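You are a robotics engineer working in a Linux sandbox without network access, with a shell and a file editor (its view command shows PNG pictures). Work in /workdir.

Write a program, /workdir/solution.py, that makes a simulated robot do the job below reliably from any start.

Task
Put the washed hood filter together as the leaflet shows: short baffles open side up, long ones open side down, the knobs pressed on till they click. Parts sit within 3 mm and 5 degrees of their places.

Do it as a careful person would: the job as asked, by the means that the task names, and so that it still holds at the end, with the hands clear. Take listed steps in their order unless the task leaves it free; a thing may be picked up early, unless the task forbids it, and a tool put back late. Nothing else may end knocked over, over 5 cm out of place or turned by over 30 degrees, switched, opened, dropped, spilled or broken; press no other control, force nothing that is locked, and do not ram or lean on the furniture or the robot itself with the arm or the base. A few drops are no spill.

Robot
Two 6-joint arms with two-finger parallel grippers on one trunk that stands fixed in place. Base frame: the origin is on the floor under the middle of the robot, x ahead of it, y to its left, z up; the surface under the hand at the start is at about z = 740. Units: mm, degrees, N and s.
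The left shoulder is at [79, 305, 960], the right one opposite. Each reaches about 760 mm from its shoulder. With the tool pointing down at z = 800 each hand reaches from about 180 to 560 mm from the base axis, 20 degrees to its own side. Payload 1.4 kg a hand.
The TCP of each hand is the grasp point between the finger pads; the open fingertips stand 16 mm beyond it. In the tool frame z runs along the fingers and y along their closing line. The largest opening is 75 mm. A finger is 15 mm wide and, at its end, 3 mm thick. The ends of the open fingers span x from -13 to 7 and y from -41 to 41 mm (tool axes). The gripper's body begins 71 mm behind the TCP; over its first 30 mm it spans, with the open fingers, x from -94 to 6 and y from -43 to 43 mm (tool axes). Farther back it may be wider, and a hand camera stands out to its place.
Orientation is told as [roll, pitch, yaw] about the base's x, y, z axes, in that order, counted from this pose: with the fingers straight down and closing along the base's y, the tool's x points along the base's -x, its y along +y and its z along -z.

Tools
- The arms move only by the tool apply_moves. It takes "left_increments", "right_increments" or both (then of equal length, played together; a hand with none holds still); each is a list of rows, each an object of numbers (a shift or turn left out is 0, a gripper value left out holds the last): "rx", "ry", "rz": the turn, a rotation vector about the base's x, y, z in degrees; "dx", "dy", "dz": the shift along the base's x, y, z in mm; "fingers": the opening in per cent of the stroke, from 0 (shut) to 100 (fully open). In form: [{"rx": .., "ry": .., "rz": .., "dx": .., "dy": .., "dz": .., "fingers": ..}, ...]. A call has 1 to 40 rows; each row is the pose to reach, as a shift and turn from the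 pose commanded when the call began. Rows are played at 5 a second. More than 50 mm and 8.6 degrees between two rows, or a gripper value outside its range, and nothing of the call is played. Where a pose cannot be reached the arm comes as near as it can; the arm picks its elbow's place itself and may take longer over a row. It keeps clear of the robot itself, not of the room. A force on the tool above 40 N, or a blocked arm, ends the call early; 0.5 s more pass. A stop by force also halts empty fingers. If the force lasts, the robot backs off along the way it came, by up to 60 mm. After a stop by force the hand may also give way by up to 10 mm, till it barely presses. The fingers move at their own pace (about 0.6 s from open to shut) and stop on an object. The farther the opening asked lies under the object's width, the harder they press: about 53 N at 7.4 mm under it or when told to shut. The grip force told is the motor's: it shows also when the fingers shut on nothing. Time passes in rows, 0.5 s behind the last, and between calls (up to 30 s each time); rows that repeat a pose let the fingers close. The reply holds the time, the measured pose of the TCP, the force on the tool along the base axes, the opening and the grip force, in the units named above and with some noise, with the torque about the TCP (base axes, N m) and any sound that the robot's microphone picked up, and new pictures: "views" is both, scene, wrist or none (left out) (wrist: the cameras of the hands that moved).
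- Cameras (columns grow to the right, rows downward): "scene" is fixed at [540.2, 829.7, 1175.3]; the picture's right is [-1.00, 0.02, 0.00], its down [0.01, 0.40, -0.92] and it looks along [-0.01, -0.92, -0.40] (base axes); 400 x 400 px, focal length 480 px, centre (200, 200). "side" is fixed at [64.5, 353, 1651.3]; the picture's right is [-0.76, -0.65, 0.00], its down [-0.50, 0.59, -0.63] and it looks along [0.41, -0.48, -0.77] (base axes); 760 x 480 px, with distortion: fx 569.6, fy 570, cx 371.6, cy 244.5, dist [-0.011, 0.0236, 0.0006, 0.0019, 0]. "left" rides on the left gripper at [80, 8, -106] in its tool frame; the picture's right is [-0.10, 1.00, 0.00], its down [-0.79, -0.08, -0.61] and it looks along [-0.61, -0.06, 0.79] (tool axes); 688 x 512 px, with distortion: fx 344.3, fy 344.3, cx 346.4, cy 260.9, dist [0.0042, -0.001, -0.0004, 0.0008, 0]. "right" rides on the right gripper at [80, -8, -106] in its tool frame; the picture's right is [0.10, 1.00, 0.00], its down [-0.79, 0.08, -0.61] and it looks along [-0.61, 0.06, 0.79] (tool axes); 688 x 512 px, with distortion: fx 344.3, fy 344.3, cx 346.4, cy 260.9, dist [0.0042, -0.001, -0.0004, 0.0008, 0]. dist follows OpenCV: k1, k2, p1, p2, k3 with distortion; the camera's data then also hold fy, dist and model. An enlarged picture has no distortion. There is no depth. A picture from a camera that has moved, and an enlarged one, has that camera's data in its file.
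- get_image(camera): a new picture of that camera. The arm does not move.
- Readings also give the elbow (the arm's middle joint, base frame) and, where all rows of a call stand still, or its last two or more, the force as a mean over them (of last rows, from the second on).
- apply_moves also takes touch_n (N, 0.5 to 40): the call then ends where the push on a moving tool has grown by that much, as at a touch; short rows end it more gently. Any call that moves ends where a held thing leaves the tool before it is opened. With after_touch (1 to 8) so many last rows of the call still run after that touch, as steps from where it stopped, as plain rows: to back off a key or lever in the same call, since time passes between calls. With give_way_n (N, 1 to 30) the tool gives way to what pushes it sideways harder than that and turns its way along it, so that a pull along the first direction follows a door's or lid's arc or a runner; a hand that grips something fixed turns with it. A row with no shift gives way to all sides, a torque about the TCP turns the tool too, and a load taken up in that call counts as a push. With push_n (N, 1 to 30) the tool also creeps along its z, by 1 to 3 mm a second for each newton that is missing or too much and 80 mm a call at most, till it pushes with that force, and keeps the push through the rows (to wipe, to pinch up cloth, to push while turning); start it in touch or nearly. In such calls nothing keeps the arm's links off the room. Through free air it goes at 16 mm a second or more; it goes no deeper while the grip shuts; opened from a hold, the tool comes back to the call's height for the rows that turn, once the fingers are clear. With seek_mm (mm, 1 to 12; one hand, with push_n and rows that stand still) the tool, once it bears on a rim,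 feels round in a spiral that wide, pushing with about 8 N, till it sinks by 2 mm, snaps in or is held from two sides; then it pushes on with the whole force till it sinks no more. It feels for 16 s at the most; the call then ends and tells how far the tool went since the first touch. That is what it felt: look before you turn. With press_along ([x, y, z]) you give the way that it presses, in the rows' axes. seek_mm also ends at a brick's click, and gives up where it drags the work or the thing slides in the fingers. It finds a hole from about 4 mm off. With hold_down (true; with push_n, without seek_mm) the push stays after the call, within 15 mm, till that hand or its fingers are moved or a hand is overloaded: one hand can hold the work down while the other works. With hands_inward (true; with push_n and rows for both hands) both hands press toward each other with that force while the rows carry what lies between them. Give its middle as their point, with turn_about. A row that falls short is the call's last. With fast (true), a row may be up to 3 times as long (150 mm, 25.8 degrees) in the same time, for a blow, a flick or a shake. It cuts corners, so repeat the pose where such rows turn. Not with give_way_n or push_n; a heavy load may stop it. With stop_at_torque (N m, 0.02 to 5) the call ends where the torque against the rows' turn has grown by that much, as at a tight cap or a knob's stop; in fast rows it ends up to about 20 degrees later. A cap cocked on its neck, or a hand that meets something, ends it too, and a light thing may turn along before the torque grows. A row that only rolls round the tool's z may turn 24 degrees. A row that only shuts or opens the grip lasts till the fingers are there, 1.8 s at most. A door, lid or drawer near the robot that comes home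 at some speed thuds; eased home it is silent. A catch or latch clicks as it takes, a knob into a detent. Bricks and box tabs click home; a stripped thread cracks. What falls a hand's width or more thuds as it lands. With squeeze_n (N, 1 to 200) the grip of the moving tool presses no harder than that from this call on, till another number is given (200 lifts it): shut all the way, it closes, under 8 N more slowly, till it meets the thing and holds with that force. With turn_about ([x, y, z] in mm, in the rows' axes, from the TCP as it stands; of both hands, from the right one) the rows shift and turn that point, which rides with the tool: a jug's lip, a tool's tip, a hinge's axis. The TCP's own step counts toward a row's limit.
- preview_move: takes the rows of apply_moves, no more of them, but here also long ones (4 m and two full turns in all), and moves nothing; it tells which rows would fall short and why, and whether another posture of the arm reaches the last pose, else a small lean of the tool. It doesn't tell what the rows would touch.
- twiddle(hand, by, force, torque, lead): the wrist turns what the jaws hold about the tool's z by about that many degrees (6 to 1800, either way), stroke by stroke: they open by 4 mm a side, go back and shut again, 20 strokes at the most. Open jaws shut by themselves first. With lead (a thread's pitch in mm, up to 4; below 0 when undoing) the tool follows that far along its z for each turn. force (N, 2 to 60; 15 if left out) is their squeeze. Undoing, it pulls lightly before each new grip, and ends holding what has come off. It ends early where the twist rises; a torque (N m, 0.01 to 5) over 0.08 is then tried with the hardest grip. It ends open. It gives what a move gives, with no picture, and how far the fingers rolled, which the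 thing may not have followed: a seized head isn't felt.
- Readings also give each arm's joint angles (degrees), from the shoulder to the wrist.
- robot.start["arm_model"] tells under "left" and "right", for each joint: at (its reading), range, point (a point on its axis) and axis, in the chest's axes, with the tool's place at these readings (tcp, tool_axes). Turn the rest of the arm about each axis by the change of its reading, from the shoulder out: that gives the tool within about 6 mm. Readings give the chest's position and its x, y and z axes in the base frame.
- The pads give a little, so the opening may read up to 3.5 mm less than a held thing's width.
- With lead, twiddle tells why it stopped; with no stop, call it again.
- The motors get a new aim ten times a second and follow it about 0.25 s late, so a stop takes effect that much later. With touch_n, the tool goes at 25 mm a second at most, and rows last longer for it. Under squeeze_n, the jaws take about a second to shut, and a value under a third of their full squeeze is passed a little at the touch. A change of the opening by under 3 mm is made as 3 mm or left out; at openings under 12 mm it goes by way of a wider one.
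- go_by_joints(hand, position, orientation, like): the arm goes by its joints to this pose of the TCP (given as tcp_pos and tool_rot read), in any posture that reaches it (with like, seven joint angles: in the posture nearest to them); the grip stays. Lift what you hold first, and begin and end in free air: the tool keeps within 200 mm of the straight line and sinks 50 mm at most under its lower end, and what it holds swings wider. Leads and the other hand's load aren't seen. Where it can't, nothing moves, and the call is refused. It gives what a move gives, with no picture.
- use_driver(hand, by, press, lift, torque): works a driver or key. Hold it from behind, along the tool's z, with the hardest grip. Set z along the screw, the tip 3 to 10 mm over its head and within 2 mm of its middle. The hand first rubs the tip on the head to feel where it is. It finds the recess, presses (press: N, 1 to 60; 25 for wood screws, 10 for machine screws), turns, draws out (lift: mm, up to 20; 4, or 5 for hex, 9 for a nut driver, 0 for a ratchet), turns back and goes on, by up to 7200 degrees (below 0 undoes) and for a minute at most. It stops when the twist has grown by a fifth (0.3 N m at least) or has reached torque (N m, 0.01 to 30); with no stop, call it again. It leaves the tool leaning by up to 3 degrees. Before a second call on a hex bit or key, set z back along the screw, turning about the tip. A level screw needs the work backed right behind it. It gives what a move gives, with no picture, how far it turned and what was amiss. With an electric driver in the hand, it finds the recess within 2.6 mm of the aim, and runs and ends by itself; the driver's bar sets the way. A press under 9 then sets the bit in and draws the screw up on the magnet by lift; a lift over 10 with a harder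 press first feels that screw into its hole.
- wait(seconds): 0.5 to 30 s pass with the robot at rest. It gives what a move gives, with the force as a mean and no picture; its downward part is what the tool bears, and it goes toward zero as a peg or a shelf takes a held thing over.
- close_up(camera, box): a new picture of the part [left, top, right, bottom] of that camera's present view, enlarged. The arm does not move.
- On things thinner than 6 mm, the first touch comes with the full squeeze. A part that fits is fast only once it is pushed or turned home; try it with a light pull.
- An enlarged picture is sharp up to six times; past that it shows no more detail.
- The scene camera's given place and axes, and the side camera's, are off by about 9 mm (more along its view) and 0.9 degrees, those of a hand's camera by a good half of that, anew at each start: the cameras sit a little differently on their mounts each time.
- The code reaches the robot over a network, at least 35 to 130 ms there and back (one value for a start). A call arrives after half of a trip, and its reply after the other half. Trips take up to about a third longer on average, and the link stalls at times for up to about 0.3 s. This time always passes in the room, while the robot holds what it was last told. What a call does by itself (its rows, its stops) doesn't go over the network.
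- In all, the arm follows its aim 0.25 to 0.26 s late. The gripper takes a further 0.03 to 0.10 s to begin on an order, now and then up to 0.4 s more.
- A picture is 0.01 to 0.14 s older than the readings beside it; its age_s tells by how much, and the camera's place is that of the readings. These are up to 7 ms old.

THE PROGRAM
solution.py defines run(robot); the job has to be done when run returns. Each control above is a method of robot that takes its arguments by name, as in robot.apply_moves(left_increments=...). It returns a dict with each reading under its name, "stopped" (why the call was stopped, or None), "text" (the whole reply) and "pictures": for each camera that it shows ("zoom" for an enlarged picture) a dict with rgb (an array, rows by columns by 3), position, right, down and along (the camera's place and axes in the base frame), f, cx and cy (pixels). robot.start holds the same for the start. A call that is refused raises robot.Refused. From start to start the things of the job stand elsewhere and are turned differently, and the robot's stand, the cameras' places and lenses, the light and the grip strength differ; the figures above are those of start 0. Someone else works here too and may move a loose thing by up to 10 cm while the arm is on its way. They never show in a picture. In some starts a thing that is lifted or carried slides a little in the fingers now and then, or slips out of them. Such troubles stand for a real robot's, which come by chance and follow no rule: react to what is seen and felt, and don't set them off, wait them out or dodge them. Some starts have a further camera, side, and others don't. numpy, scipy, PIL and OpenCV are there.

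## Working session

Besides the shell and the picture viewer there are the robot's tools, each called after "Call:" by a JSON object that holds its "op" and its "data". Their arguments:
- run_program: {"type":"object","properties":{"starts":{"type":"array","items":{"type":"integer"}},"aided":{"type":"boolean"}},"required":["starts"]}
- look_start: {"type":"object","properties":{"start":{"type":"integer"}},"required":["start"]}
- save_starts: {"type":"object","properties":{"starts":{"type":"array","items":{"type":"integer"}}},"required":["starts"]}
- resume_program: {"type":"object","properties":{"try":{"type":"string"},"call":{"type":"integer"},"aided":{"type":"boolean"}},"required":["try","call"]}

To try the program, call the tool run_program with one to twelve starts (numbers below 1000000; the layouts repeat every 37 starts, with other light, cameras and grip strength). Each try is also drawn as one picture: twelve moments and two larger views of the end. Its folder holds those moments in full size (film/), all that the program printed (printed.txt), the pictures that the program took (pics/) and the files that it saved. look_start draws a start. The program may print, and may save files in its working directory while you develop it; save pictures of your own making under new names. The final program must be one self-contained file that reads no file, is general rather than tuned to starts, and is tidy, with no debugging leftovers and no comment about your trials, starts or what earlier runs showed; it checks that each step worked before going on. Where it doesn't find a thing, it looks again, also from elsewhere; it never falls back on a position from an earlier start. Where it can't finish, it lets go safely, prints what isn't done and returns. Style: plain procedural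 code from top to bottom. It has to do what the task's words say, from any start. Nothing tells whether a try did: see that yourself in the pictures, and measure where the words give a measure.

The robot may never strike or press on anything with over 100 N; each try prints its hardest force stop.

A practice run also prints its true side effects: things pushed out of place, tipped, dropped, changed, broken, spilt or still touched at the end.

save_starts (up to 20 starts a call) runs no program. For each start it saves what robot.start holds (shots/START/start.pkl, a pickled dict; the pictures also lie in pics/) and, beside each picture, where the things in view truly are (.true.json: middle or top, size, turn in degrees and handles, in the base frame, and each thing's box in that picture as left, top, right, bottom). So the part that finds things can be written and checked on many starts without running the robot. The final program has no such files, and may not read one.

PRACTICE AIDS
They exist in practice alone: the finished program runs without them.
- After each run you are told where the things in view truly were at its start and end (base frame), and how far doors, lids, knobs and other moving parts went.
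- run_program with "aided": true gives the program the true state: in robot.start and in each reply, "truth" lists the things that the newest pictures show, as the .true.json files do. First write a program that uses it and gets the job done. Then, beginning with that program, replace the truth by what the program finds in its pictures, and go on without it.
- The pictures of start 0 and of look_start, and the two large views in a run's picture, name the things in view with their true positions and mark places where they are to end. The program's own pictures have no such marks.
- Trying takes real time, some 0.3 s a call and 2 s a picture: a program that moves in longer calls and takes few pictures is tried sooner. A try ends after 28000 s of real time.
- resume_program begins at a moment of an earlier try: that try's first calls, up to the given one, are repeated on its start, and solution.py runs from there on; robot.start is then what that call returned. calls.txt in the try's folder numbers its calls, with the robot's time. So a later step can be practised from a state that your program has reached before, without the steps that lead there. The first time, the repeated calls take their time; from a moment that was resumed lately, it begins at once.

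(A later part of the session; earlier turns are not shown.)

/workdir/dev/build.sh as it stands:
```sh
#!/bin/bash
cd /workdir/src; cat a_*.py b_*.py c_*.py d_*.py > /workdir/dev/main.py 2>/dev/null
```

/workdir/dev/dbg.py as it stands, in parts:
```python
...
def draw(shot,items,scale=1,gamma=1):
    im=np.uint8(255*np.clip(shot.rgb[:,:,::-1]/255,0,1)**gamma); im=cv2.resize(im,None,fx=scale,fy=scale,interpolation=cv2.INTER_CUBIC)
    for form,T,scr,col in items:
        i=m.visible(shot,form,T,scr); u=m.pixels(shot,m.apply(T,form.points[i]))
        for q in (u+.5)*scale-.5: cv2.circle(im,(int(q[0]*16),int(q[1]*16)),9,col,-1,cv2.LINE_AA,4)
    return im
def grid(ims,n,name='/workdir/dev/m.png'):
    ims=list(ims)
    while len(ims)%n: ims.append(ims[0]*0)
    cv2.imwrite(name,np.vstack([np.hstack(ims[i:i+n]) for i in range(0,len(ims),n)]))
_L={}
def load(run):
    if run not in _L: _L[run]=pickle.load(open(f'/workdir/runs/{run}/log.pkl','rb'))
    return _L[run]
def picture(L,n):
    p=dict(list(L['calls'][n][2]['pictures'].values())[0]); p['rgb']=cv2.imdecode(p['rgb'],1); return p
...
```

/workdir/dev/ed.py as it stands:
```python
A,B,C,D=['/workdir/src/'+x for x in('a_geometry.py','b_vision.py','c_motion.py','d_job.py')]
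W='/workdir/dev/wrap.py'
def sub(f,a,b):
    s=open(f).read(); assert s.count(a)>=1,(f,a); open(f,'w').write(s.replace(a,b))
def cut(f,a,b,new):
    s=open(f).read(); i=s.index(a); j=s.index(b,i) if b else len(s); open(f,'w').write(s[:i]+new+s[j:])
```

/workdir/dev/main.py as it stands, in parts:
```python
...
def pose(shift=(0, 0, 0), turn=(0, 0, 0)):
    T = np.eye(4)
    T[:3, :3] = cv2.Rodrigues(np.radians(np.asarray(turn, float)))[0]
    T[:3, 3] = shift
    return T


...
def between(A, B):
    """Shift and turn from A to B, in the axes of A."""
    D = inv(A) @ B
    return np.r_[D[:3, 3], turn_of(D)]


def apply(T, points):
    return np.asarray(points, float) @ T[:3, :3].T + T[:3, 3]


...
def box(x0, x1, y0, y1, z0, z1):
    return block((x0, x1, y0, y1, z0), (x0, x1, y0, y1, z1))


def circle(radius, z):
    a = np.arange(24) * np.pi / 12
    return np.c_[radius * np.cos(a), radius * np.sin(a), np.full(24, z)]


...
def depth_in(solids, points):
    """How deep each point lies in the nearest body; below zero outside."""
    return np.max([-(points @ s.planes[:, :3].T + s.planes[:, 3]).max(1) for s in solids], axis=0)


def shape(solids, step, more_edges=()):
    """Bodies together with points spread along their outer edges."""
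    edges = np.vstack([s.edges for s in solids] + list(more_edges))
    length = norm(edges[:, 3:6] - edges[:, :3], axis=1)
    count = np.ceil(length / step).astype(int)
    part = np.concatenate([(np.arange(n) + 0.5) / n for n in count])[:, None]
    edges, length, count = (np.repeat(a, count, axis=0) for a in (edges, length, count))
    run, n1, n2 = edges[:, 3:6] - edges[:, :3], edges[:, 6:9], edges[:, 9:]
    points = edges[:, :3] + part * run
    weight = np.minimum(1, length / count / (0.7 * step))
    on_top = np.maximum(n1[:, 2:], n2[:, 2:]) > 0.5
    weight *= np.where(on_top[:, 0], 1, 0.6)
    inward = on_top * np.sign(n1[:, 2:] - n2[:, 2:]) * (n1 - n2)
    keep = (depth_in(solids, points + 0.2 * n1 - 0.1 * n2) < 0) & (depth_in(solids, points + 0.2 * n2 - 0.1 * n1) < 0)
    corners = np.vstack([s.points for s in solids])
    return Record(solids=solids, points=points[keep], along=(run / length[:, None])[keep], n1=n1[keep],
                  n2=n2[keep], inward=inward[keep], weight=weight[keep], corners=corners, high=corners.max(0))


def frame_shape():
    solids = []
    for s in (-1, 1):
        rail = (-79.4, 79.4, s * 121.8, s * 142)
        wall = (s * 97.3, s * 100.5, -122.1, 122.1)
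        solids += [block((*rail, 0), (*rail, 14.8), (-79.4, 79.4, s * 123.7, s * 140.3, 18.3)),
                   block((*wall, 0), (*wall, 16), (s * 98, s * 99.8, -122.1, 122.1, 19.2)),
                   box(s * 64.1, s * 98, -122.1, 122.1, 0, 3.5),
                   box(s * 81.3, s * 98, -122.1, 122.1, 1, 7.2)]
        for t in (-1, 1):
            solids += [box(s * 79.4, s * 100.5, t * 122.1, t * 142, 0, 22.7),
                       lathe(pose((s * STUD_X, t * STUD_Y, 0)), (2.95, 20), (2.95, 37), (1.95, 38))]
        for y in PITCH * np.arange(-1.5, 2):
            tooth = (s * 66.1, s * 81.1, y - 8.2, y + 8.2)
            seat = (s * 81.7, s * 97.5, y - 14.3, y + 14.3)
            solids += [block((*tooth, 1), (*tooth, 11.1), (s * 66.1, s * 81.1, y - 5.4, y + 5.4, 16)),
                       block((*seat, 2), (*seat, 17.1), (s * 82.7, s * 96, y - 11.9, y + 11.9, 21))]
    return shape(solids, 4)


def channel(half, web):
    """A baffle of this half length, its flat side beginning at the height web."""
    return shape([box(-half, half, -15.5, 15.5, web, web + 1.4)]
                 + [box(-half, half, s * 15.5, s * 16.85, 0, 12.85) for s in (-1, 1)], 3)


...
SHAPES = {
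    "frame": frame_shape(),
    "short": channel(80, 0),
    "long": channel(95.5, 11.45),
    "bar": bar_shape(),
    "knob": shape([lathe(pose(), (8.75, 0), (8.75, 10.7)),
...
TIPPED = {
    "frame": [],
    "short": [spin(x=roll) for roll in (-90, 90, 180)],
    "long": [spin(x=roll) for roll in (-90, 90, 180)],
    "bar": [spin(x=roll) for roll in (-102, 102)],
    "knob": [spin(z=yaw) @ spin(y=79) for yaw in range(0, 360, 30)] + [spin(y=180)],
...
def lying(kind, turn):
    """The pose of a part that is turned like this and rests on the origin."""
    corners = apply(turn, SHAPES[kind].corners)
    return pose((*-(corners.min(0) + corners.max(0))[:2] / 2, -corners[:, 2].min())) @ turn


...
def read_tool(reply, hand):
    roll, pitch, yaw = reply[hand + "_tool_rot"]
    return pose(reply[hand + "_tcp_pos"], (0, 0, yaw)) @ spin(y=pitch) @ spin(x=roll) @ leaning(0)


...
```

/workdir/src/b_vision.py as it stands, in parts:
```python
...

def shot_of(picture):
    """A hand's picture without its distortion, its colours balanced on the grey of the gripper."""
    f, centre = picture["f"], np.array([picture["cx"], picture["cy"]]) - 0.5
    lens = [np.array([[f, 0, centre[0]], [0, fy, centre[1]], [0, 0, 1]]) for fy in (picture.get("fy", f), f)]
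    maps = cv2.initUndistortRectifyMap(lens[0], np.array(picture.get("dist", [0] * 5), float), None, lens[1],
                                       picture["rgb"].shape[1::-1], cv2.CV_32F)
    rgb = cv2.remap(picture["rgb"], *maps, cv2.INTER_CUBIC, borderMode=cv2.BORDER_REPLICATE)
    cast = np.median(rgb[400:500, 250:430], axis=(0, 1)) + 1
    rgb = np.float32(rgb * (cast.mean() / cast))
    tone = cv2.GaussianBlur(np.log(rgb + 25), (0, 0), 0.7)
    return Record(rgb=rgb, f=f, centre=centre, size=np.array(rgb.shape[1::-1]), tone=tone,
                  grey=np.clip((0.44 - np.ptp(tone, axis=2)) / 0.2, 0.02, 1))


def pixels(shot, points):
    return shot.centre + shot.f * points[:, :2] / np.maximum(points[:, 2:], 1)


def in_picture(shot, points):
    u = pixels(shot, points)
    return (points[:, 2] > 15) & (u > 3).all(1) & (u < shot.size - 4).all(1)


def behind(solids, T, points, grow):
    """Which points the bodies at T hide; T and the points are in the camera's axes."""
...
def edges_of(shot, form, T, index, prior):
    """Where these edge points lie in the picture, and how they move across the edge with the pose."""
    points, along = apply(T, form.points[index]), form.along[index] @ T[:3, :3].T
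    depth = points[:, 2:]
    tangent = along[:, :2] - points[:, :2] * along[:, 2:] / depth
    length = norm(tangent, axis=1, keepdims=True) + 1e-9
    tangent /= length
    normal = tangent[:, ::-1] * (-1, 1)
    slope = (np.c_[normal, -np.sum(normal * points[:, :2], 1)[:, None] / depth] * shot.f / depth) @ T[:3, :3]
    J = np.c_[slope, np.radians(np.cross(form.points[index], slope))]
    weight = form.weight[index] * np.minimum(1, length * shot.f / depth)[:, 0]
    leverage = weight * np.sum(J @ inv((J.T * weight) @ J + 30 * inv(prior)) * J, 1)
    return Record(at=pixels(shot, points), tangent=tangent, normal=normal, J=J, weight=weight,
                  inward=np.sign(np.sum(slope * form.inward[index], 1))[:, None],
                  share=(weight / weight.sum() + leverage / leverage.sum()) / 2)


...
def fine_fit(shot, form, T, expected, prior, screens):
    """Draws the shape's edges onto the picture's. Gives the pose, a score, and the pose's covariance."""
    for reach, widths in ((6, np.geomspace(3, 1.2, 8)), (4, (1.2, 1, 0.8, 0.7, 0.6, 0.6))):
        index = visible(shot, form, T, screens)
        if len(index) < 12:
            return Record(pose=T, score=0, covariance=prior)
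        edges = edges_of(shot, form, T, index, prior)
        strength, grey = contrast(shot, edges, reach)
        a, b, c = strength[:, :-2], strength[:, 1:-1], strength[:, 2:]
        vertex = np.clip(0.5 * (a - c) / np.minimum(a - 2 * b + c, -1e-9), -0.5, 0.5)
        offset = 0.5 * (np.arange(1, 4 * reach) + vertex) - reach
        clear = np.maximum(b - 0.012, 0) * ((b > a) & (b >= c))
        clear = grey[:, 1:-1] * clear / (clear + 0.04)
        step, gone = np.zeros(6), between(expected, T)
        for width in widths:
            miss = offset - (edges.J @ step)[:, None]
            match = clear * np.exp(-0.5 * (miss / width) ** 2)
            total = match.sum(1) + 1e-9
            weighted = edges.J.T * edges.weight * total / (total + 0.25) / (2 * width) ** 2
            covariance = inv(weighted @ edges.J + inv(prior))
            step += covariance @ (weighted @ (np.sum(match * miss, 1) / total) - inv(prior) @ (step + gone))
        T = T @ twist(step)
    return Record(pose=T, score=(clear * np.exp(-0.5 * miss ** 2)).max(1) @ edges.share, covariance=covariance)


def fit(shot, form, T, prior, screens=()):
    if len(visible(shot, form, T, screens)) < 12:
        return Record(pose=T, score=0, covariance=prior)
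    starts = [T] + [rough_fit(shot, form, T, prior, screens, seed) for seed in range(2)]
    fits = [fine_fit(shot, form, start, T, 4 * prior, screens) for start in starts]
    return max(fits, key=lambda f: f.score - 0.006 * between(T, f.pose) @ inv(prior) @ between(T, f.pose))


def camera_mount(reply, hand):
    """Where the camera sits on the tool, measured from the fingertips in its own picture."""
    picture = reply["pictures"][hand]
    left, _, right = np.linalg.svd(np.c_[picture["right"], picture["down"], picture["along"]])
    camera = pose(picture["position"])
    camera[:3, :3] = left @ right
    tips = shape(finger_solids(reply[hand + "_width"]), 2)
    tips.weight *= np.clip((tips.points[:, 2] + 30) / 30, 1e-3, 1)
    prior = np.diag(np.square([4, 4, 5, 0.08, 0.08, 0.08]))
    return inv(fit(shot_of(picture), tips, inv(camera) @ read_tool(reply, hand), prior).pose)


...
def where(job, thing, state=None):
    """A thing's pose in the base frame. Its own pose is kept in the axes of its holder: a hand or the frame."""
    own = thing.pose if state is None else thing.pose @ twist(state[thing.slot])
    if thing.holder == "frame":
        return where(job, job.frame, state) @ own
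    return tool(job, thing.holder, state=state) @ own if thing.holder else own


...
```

```bash
cd /workdir/runs; f() { grep -v "frame0 ok" $1/trace.txt | tail -n $2 | cut -c1-170; echo; }; f 011_start0 14; f 011_start1 12; f 011_start8 8; f 011_start11 16; f 011_start14 10; grep -A12 "drag" 011_start14/trace.txt | head -16 | cut -c1-170
```

```text
  26 SURVEY 0 f[590. -61.] s[582. 289.] s[393. 280.] s[645. 287.] s[519. 283.] s[457. 286.] l[ 645. -426.] l[ 459. -389.] l[ 521. -399.] l[ 582. -416.] b[369. -52.] b[417
  26 FILL short [   0.  -104.1    3.5] t=73
  26  pick right short2 at [393.2 280.2 744.2] up=1.00 g=[ 57.1 -16.2  20.4] z=[-6.4  0.  -7.7] price 2.6
  28      #49 r short2 ok 0.72 [-2.7  0.3  0.5 -0.2  0.2 -0.2]
  31     settle n=3 [ 1.5 -1.   0.6]
  32      #51 r short2 ok 0.76 [-0.2  0.8 -0.  -0.1  0.2  0. ]
  34     settle n=2 [ 0.4 -0.1 -0.3]
  35   picked True w=0.7
  35  put_in short2 to [   0.  -104.1    3.5] final=True
  36    STOP stopped in row 4 (right hand): the held thing left the tool; the commanded pose is now the measured one
  36   put [-196.3  341.7   60.6    0.5   -0.   -87.4] lost=False holder=right
  36  SEARCH short2 near [395.4 282.1 804.6]
  39      #53 l short2 ok 0.81 new
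  39   FOUND True [ 460.   285.5  748.9 -127.3  123.8   -1.5]

 131    lowered True [ 1.2  0.  -0.2] F=[0.7, -0.2, 1.8]
 134      #106 l short4 ok 0.73 [-0.6  0.6 -0.8  1.8 -0.3 -0.1]
 134   put [  0.   -0.4   3.1   0.2   1.9 179.9] lost=False holder=frame
 134 FILL short [ 0.  52.1  3.5] t=226
 134  drag left short2 at [609.9 282.7 743.8] by [-39.9   2.7  -0. ] price 6.2
 136      #108 l short2 ok 0.52 [-0.7  0.5 -0.2  0.2  0.2 -0.2]
 138     settle n=2 [-0.   0.5  1.2]
 139      #110 l short2 ok 0.55 [-0.1 -0.6  0.8  0.4 -0.1 -0.2]
 140     settle n=1 [ 0.5 -1.  -0.3]
 142  SEARCH short2 near [570.7 284.3 743.9]
 144      #112 l short2 ok 0.74 new
 144   FOUND True [ 684.4  273.4  750.2 -122.6  120.8   -5.6]

 122  drag left short4 at [602.4 382.4 743.7] by [-70.    1.9  -0. ] price 5.0
 124      #100 l short4 ok 0.41 [ 1.   1.4 -1.8 -1.2 -0.2 -0.3]
 125     settle n=1 [ 0.4 -0.3  0.8]
 126      #102 l short4 ok 0.41 [ 0.8  0.7 -0.4 -0.  -0.  -0.1]
 127     settle n=1 [-0.9 -0.1 -0.5]
 130  SEARCH short4 near [533.3 383.2 743.3]
 132      #104 l short4 ok 0.67 new
 132   FOUND True [ 541.5  383.4  751.  -117.   123.2  -22.1]

  File "/workdir/dev/wrap.py", line 27, in g
    r=f(*a,**k)
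  File "solution.py", line 1010, in survey
    if thing.lost and not search(job, thing, max(alike or [frame.pose[:3, 3]], key=lambda p: p[0]) + (30, 0, 0)):
                          ~~~~~~^^^^^^^^^^^^^^^^^^^^^^^^^^^^^^^^^^^^^^^^^^^^^^^^^^^^^^^^^^^^^^^^^^^^^^^^^^^^^^^^
  File "/workdir/dev/wrap.py", line 27, in g
    r=f(*a,**k)
  File "solution.py", line 1285, in search
    r=_search(job,thing,near,*a); job.views=-999
  File "solution.py", line 982, in search
    shot = look_at(job, hand, point)
  File "solution.py", line 1290, in look_at
    if job.views>7: raise SystemError('search too long')
                    ^^^^^^^^^^^^^^^^^^^^^^^^^^^^^^^^^^^^
SystemError: search too long


  89    lined True [-0.7 -0.1  4.4  0.2  0.1  0.2] sd [0.5 0.2 0.4 0.3 0.3 0.2]
  91    lowered True [-0.8  0.3  0.8] F=[-3.0, 0.2, 0.8]
  94      #80 l short4 ok 0.70 [ 1.8 -0.   1.7 -0.3  0.3  0.1]
  94   put [  -0.1   -0.1    4.7    0.1    0.3 -180. ] lost=False holder=frame
  94 FILL short [ 0.  52.1  3.5] t=187
  94  drag left short3 at [616.8 488.5 743.9] by [-68.7 -13.6  -0. ] price 5.7
  96      #82 l short3 NO 0.35 [-1.7  2.  -2.5 -0.4 -0.5  0.3]
  96  SEARCH short3 near [616.8 488.5 743.9]
  98      #84 l short3 ok 0.55 new
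  98   FOUND True [651.2 490.7 767.9  87.9 -64.8 -54. ]

  26  drag left frame0 at [609.8 106.2 743.4] by [-20.   -0.6   0.1] price 0.9
  29      #46 l frame0 ok 0.57 [ 0.8  2.2  0.5  0.1 -0.   0.4]
  32     settle n=3 [-0.7  0.1 -0.8]
  33      #47 l frame0 ok 0.50 [-0.9  0.  -0.  -0.1 -0.1  0. ]
  34     settle n=1 [-0.6 -0.3  1. ]
  36  SEARCH frame0 near [589.3 106.9 743.5]
  38      #48 l frame0 ok 0.62 new
  38   FOUND True [608.8 108.6 743.6  -0.1   0.3   2.2]
  38 FILL short [   0.  -104.1    3.5] t=101
  38  pick left short1 at [404.3 439.9 744. ] up=1.00 g=[ 32.1 -16.2  20.4] z=[-6.4  0.  -7.7] price 1.9
  40      #50 l short1 ok 0.60 [-2.5 -3.5  1.4 -0.2  0.4  0.2]
  42     settle n=2 [-1.1 -0.4  0. ]
  43      #52 l short1 ok 0.66 [-0.1 -0.5  0.3  0.3 -0.2 -0.1]
--
  94  drag left short3 at [616.8 488.5 743.9] by [-68.7 -13.6  -0. ] price 5.7
  96      #82 l short3 NO 0.35 [-1.7  2.  -2.5 -0.4 -0.5  0.3]
```

```bash
cd /workdir/dev; python - <<'E'
from dbg import *
ims=[]
for r,i in(('011_start14',82),('011_start8',100),('011_start8',102),('011_start1',108)):
    L=load(r); t=L['tracks'][i]; shot=m.shot_of(picture(L,t['call'])); im=draw(shot,[(m.SHAPES['short'],t['T'],t['scr'],(0,255,0))],1,1)
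    ims.append(im[:400][::-1,::-1])
grid(ims,2)
E
grep -v "frame0 ok" ../runs/011_start11/trace.txt | head -40 | cut -c1-150
```

```text
   0  SEARCH frame0 near [550  40]
   3   FOUND True [610.1  35.8 744.   -0.    0.    4.5]
   7      #3 l long6 ok 0.65 [-0.6 -1.2  2.7  0.6  0.   2.3]
   7      #4 l bar10 ok 0.67 [-0.2  0.1  0.4  1.  -0.   0.7]
   7      #5 l bar11 ok 0.67 [-0.6 -2.1  0.9  1.  -0.1  0.7]
   7      #6 l knob12 ok 0.58 [  4.4 -15.   -6.5   0.   -0.1  -0.1]
   7      #7 l knob13 ok 0.61 [  4.4 -12.4  -6.8  -0.   -0.1  -0. ]
   7      #8 l knob14 ok 0.61 [  8.4 -16.   -5.7  -0.   -0.1  -0. ]
   7      #9 l knob15 ok 0.58 [  7.9 -24.4  -7.3   0.1  -0.   -0. ]
  11      #12 l short1 ok 0.63 [-2.5 -2.3  2.1 -0.1  0.1 -2.5]
  11      #13 l short2 ok 0.59 [-1.4 -2.   1.9  0.4  0.  -0.5]
  11      #14 l short3 ok 0.53 [-0.4 -4.3 -3.1 -0.8 -0.  -0.4]
  11      #15 l short4 ok 0.55 [ 1.4 -5.9  1.9  0.2  0.  -2.5]
  13      #17 l short4 ok 0.62 [-0.2 -1.   1.4  0.3  0.1 -0.1]
  13      #18 l short3 ok 0.42 [ 0.5  6.  -5.1 -1.2  0.  -0.3]
  20      #22 r knob14 ok 0.68 [ 0.5 -1.1 -1.4 -0.   0.  -0. ]
  20      #23 r bar10 ok 0.77 [ 0.6 -0.1 -0.3  1.2  0.1  0.2]
  20      #24 r bar11 ok 0.72 [ 0.1 -0.7  1.   0.2 -0.1  0. ]
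  22      #26 r knob15 ok 0.80 [ 0.2 -0.2 -2.5  0.1  0.  -0.1]
  22      #27 r knob12 ok 0.81 [ 0.6  0.3 -1.6  0.1  0.  -0. ]
  22      #28 r knob13 ok 0.82 [ 0.4  0.3 -1.1  0.   0.1 -0. ]
  22      #29 r long7 ok 0.59 [ 1.7 -1.   0.5  0.3 -0.   0.3]
  22      #30 r knob14 ok 0.81 [ 0.8  1.1 -2.  -0.   0.  -0. ]
  22      #31 r short5 NO 0.40 [-2.2 -8.9  2.5  0.4  0.  -1.8]
  24      #33 r long6 ok 0.83 [ 0.8 -0.   1.2  0.3 -0.1  0.1]
  24      #34 r long8 ok 0.84 [-0.9  1.2  1.   0.5 -0.   0.2]
  24      #35 r knob15 ok 0.79 [ 0.4 -0.  -0.1  0.   0.1  0. ]
  24      #36 r knob13 ok 0.74 [-0.1  0.1  0.1 -0.   0.1 -0. ]
  24      #37 r knob12 ok 0.75 [ 0.1  0.  -0.1  0.1  0.1 -0. ]
  24      #38 r knob14 ok 0.79 [ 0.1  0.3 -0.7 -0.1  0.1 -0. ]
  26      #40 r long8 ok 0.82 [ 0.2 -0.2  0.9  0.2 -0.1 -0.1]
  26      #41 r long9 ok 0.84 [-2.9 -1.3  1.   0.5 -0.1  2.1]
  26      #42 r long7 ok 0.61 [ 0.  -0.   0.7  0.3 -0.  -0.1]
  26  SEARCH short5 near [658.1 378.5 743.7]
  29      #44 l short3 ok 0.47 [ 0.1  1.3 -1.2 -1.1 -0.1  0. ]
  29      #45 l short4 ok 0.66 [ 0.1 -1.2  0.7  0.1  0.2  0.1]
  31      #47 l short3 ok 0.49 [ 0.1  0.9 -0.5 -0.8  0.1  0.1]
  33      #49 l short2 ok 0.65 [ 0.2 -1.2  0.3  0.1  0.1  0.2]
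  33      #50 l short4 ok 0.60 [ 0.3 -0.6  0.9  0.2 -0.   0. ]
  33      #51 l short3 ok 0.45 [-0.1  0.8 -0.8 -0.6  0.4 -0.1]
```

View /workdir/dev/m.png

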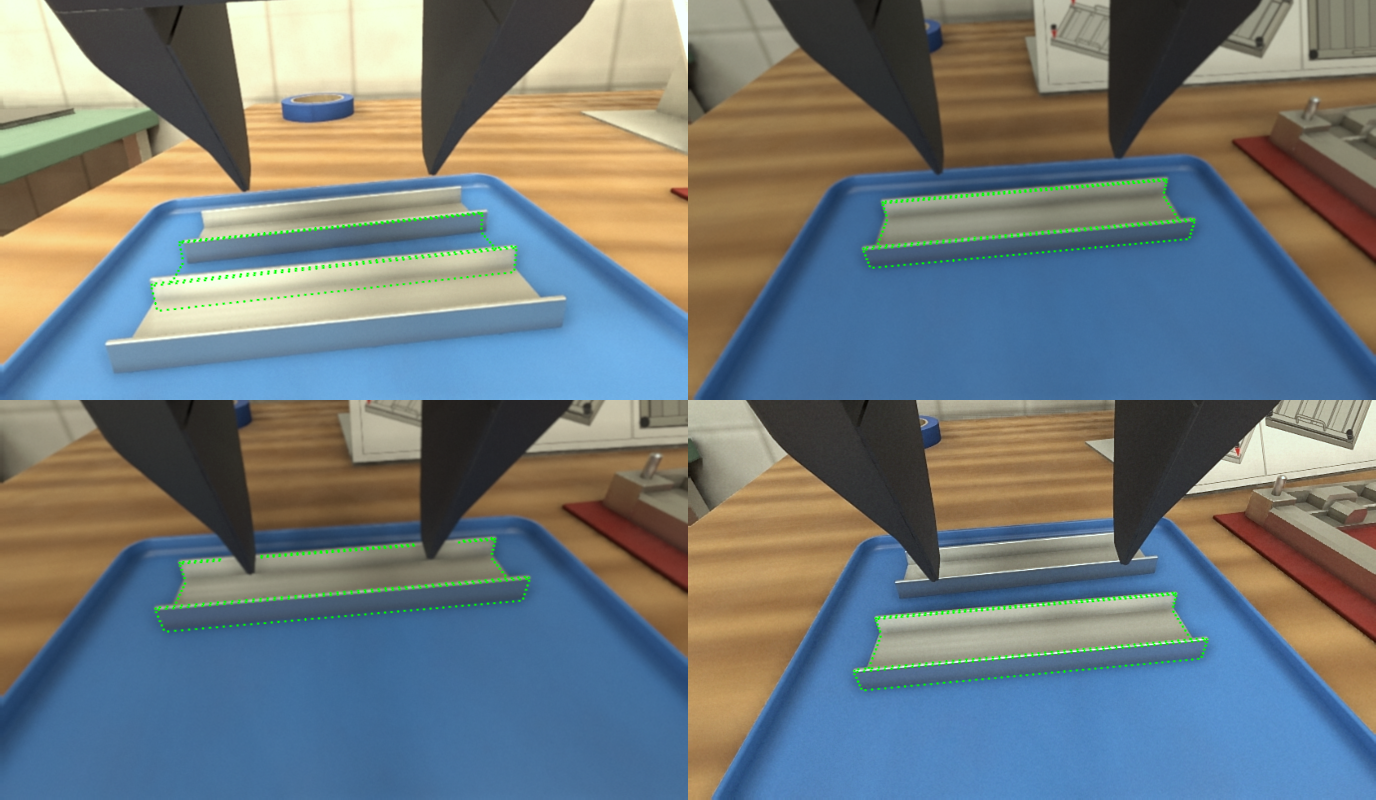

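```bash
cd /workdir/dev; python - <<'E'
from ed import *
cut(A,'def shape(','def frame_shape','''def shape(solids, step, more_edges=(), shows=lambda points: True):
    """Bodies together with points spread along their outer edges."""
    edges = np.vstack([s.edges for s in solids] + list(more_edges))
    length = norm(edges[:, 3:6] - edges[:, :3], axis=1)
    count = np.ceil(length / step).astype(int)
    part = np.concatenate([(np.arange(n) + 0.5) / n for n in count])[:, None]
    edges, length, count = (np.repeat(a, count, axis=0) for a in (edges, length, count))
    run, n1, n2 = edges[:, 3:6] - edges[:, :3], edges[:, 6:9], edges[:, 9:]
    points = edges[:, :3] + part * run
    keep = (depth_in(solids, points + 0.2 * n1 - 0.1 * n2) < 0) & (depth_in(solids, points + 0.2 * n2 - 0.1 * n1) < 0)
    keep &= shows(points)
    corners = np.vstack([s.points for s in solids])
    return Record(solids=solids, points=points[keep], along=(run / length[:, None])[keep], n1=n1[keep], n2=n2[keep],
                  weight=np.minimum(1, length / count / (0.7 * step))[keep], corners=corners, high=corners.max(0))


''')
sub(A,'''    """A baffle of this half length, its flat side beginning at the height web."""
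    return shape([box(-half, half, -15.5, 15.5, web, web + 1.4)]
                 + [box(-half, half, s * 15.5, s * 16.85, 0, 12.85) for s in (-1, 1)], 3)''','''    """A baffle of this half length, its flat side beginning at the height web. A thin wall shows one edge."""
    solids = [box(-half, half, s * 15.5, s * 16.85, 0, 12.85) for s in (-1, 1)]
    solids.append(box(-half, half, -15.5, 15.5, web, web + 1.4))
    return shape(solids, 3, shows=lambda points: np.abs(np.abs(points[:, 1]) - 15.5) > 0.01)''')
sub(B,'''def shot_of(picture):
    """A hand's picture without its distortion, its colours balanced on the grey of the gripper."""
''','''def shot_of(picture):
    """A hand's picture without its distortion, its colours balanced on the grey of the gripper."""
    up = np.array([picture[axis][2] for axis in ("right", "down", "along")])
''')
sub(B,"size=np.array(rgb.shape[1::-1]), tone=tone,","size=np.array(rgb.shape[1::-1]), up=up, tone=tone,")
sub(B,'''    weight = form.weight[index] * np.minimum(1, length * shot.f / depth)[:, 0]
''','''    faces = np.stack([form.n1[index], form.n2[index]])
    rise = faces @ (shot.up @ T[:3, :3])
    on_top = rise.max(0) > 0.5
    inward = on_top * np.sign(rise[0] - rise[1]) * np.sign(np.sum(slope * (faces[0] - faces[1]), 1))
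    weight = form.weight[index] * np.where(on_top, 1, 0.6) * np.minimum(1, length * shot.f / depth)[:, 0]
''')
sub(B,'''                  inward=np.sign(np.sum(slope * form.inward[index], 1))[:, None],
                  share=(weight''','''                  inward=inward[:, None], share=(weight''')
sub(B,"    return Record(pose=T, score=(clear * np.exp(-0.5 * miss ** 2)).max(1) @ edges.share, covariance=covariance)","""    match = (clear * np.exp(-0.5 * miss ** 2)).max(1)
    return Record(pose=T, score=match @ edges.share, covariance=covariance, match=match, edges=edges)""")
sub(B,'''    prior = np.diag(np.square([4, 4, 5, 0.08, 0.08, 0.08]))
    return inv(fit(shot_of(picture), tips, inv(camera) @ read_tool(reply, hand), prior).pose)''','''    shot, T = shot_of(picture), inv(camera) @ read_tool(reply, hand)
    shot.up = T[:3, 2]
    return inv(fit(shot, tips, T, np.diag(np.square([4, 4, 5, 0.08, 0.08, 0.08]))).pose)''')
E
./build.sh; cat > t6.py <<'E'
# resting pose discrimination on upright parts
from dbg import *
import dbg,sys
out=[]
for run in sys.argv[2:]:
    L=load(run); T=[t for t in L['tracks'] if t['ok'] and not t['held'] and t['kind']!='frame' and t['score']>.5 and t['world'][2,2]>.99 and t['call']<40 and t['T'][2,3]<400]
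    for kind in m.PLACES:
      for t in [t for t in T if t['kind']==kind][-3:]:
        shot=m.shot_of(picture(L,t['call'])); prior=np.diag(np.square((5,5,5,12,8,.1) if kind=='knob' else (8,5,5,8,3,3))); row=[]
        for turn in [m.pose()]+m.TIPPED[kind][::2 if kind=='knob' else 1]:
            f=m.fit(shot,m.SHAPES[kind],t['T']@m.pose((2,2,0))@m.lying(kind,turn),prior,t['scr'])
            row.append((f.score,f.edges.weight@f.match,f.edges.weight.sum()) if f.score else (0,0,0))
        out.append((run,kind,np.array(row)))
    dbg._L.clear()
pickle.dump(out,open(sys.argv[1],'wb'))
E
export OMP_NUM_THREADS=1; python t6.py /tmp/a.pkl 011_start0 011_start8 011_start14 & python t6.py /tmp/b.pkl 011_start1 011_start9 011_start11; wait; python - <<'E'
import pickle,numpy as np
np.set_printoptions(precision=2,suppress=True,linewidth=200)
o=pickle.load(open('/tmp/a.pkl','rb'))+pickle.load(open('/tmp/b.pkl','rb'))
for kind in('short','long','bar','knob'):
    R=[r for _,k,r in o if k==kind]
    print(kind,'up',np.array([r[0,0] for r in R])); print('   best other',np.array([r[1:,0].max() for r in R]))
    for c in(0,.2,.35): print('   ratio',c,np.array([(r[1:,1]-c*r[1:,2]).max()/(r[0,1]-c*r[0,2]) for r in R]))
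E
```

```text
short up [0.8  0.73 0.7  0.73 0.67 0.6  0.78 0.77 0.77 0.53 0.7  0.63 0.8  0.65 0.6  0.75 0.59 0.77]
   best other [0.69 0.62 0.6  0.68 0.59 0.53 0.68 0.75 0.67 0.59 0.6  0.53 0.71 0.6  0.54 0.7  0.63 0.67]
   ratio 0 [0.93 0.88 0.83 0.97 0.99 0.93 0.94 0.99 0.93 1.19 0.94 0.89 0.95 1.04 0.92 0.97 1.1  0.92]
   ratio 0.2 [0.9  0.82 0.77 0.95 0.92 0.85 0.91 0.98 0.9  1.26 0.91 0.8  0.92 1.05 0.86 0.96 1.13 0.9 ]
   ratio 0.35 [0.86 0.72 0.67 0.92 0.81 0.73 0.88 0.97 0.86 1.45 0.86 0.67 0.89 1.06 0.75 0.94 1.2  0.86]
long up [0.84 0.58 0.85 0.57 0.79 0.79 0.82 0.58 0.83 0.82 0.82 0.57 0.84 0.58 0.84 0.83 0.84 0.59]
   best other [0.72 0.61 0.7  0.68 0.66 0.69 0.69 0.63 0.71 0.7  0.7  0.51 0.72 0.53 0.71 0.7  0.72 0.49]
   ratio 0 [0.9  1.4  0.92 1.31 0.87 0.91 0.9  1.45 0.9  0.9  0.91 1.11 0.9  1.26 0.93 0.89 0.89 0.89]
   ratio 0.2 [0.88 1.54 0.89 1.5  0.83 0.89 0.87 1.62 0.88 0.88 0.89 1.11 0.87 1.32 0.9  0.87 0.87 0.84]
   ratio 0.35 [0.85 1.81 0.85 1.88 0.78 0.86 0.84 1.96 0.85 0.85 0.86 1.1  0.84 1.43 0.87 0.83 0.84 0.74]
bar up [0.7  0.73 0.78 0.64 0.71 0.62 0.72 0.76 0.72 0.72 0.67 0.72 0.76 0.72 0.77 0.74 0.77 0.72]
   best other [0.37 0.45 0.5  0.34 0.53 0.49 0.37 0.55 0.42 0.47 0.52 0.42 0.49 0.49 0.48 0.39 0.44 0.42]
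   ratio 0 [0.46 0.56 0.66 0.52 0.68 0.76 0.51 0.65 0.57 0.64 0.62 0.6  0.58 0.59 0.67 0.51 0.56 0.54]
   ratio 0.2 [0.28 0.41 0.55 0.33 0.64 0.69 0.34 0.61 0.42 0.53 0.54 0.46 0.45 0.5  0.56 0.34 0.42 0.39]
   ratio 0.35 [0.04 0.21 0.41 0.04 0.58 0.57 0.11 0.57 0.21 0.38 0.42 0.26 0.28 0.38 0.42 0.12 0.23 0.18]
knob up [0.8  0.82 0.8  0.74 0.77 0.75 0.79 0.8  0.79 0.8  0.79 0.82 0.79 0.81 0.78 0.76 0.79 0.77]
   best other [0.64 0.65 0.65 0.45 0.5  0.55 0.6  0.6  0.62 0.61 0.55 0.65 0.68 0.67 0.64 0.65 0.65 0.66]
   ratio 0 [1.13 1.02 1.46 0.78 0.78 0.96 1.   0.99 1.12 1.06 0.89 0.99 1.07 1.08 1.2  1.42 1.35 1.15]
   ratio 0.2 [1.03 0.93 1.35 0.6  0.62 0.84 0.91 0.88 1.02 0.96 0.77 0.91 1.01 1.   1.11 1.34 1.26 1.09]
   ratio 0.35 [0.91 0.82 1.2  0.34 0.39 0.67 0.78 0.74 0.9  0.83 0.61 0.81 0.94 0.91 1.   1.23 1.14 1.  ]
```

```bash
cd /workdir/dev; cat > t7.py <<'E'
from dbg import *
import dbg,sys
ims=[]
for run in sys.argv[1:]:
    L=load(run); R={'short':[],'long':[]}
    for t in L['tracks']:
        if t['ok'] and not t['held'] and t['kind'] in R and t['score']>.5 and t['world'][2,2]>.99 and t['world'][2,3]<746 and len(R[t['kind']])<12:
            shot=m.shot_of(picture(L,t['call'])); g=np.mgrid[-60:61:4,-13:13.1:1].reshape(2,-1).T; P=m.apply(t['T'],np.c_[g,np.full(len(g),12.85)])
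            ok=m.in_picture(shot,P)
            for s,pl,gr in t['scr']: ok&=~m.behind(s,pl,P,gr)
            v=cv2.remap(shot.tone,np.float32(m.pixels(shot,P))[None],None,1)[0].mean(1).reshape(31,27); ok=ok.reshape(31,27).all(1)
            if ok.sum()<5: continue
            p=np.median(v[ok],0); x=np.arange(27); R[t['kind']].append(np.std(p-np.polyval(np.polyfit(x,p,1),x))*100)
            if t['kind']=='long' and t['score']<.62 and len(ims)<2: ims.append(draw(shot,[(m.SHAPES['long'],t['T'],t['scr'],(0,255,0))])[:300][::-1,::-1])
    print(run,np.array(R['short']).round(1),np.array(R['long']).round(1)); dbg._L.clear()
grid(ims,2)
E
python t7.py 011_start0 011_start8 011_start14 011_start1 011_start9 011_start11 011_start4
```

```text
011_start0 [2.2 4.3 2.6 4.6 5.1 4.9 3.2 5.7 5.  5.6] [1.3 0.3 0.4 0.4 0.4 0.4]
011_start8 [3.8 5.4 4.3 1.8 3.4 5.2 5.9 5.6 4.5 4.3 4.6 3.8] [0.1 0.7 0.6 0.4 0.9 0.3 0.4]
011_start14 [4.6 4.3 4.4 5.  5.6 7.4 8.7 3.4 4.1 2.5 3.4] [0.1 1.3 0.4 0.4 0.9 0.5 0.5 0.5]
011_start1 [5.1 1.8 2.6 5.3 5.2 2.3 3.3 3.3 6.1 5.5 3.4 4.5] [0.5 0.6 0.5 0.3 0.8]
011_start9 [2.3 2.5 2.7 2.5 5.3 3.  2.2 5.3 3.1 5.8 6.1 5.3] [0.4 0.6 0.3 0.4 0.4]
011_start11 [4.  5.1 2.7 4.6 5.6 6.2 4.8 6.3 6.2 5.6 3.9 5.3] [0.1 0.9 0.5 0.3 0.2 0.2 0.3]
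011_start4 [ 3.6  4.4  2.6  4.2  5.3  2.4  4.9  6.1  5.5  2.8 10.5 10.7] [0.2 1.1 0.3 0.4 0.2 0.2 0.2 0.1 0.1 0.3 0.1 0.6]
```

View /workdir/dev/m.png

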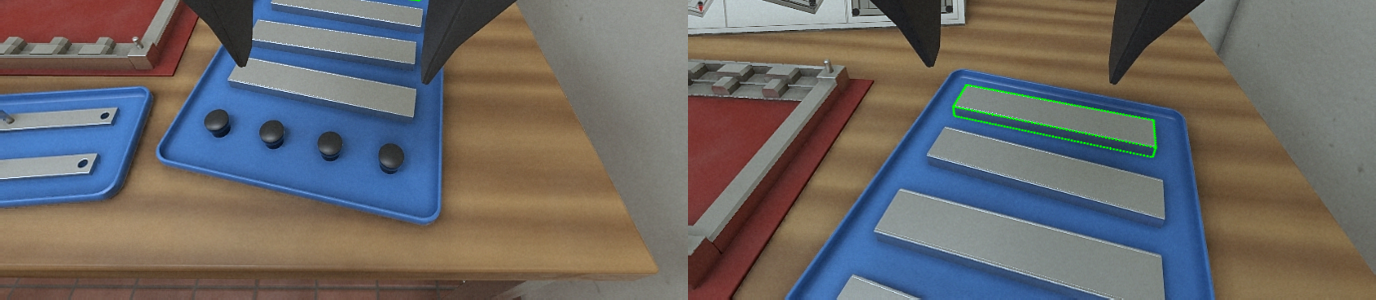

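```bash
cd /workdir/dev; python - <<'E'
from dbg import *
L=load('011_start0'); ims=[]
for t in [t for t in L['tracks'] if t['kind']=='long' and t['score']<.62][-1:]:
    shot=m.shot_of(picture(L,t['call'])); f=m.fit(shot,m.SHAPES['long'],t['T0'],t['prior'],t['scr']); print(t['name'],f.score,m.between(t['T0'],f.pose),np.sqrt(np.diag(t['prior'])))
    im=draw(shot,[],5)
    for q,k in zip((f.edges.at+.5)*5,f.match): cv2.circle(im,(int(q[0]),int(q[1])),2,(0,int(255*k),int(255*(1-k))),-1)
    ims.append(im[130*5:230*5,205*5:440*5][::-1,::-1])
grid(ims,1)
E
```

```text
long6 0.6006723405608985 [-0.27  1.24  1.23 -0.33 -0.01 -0.08] [0.91 2.66 2.65 0.3  0.24 0.48]
```

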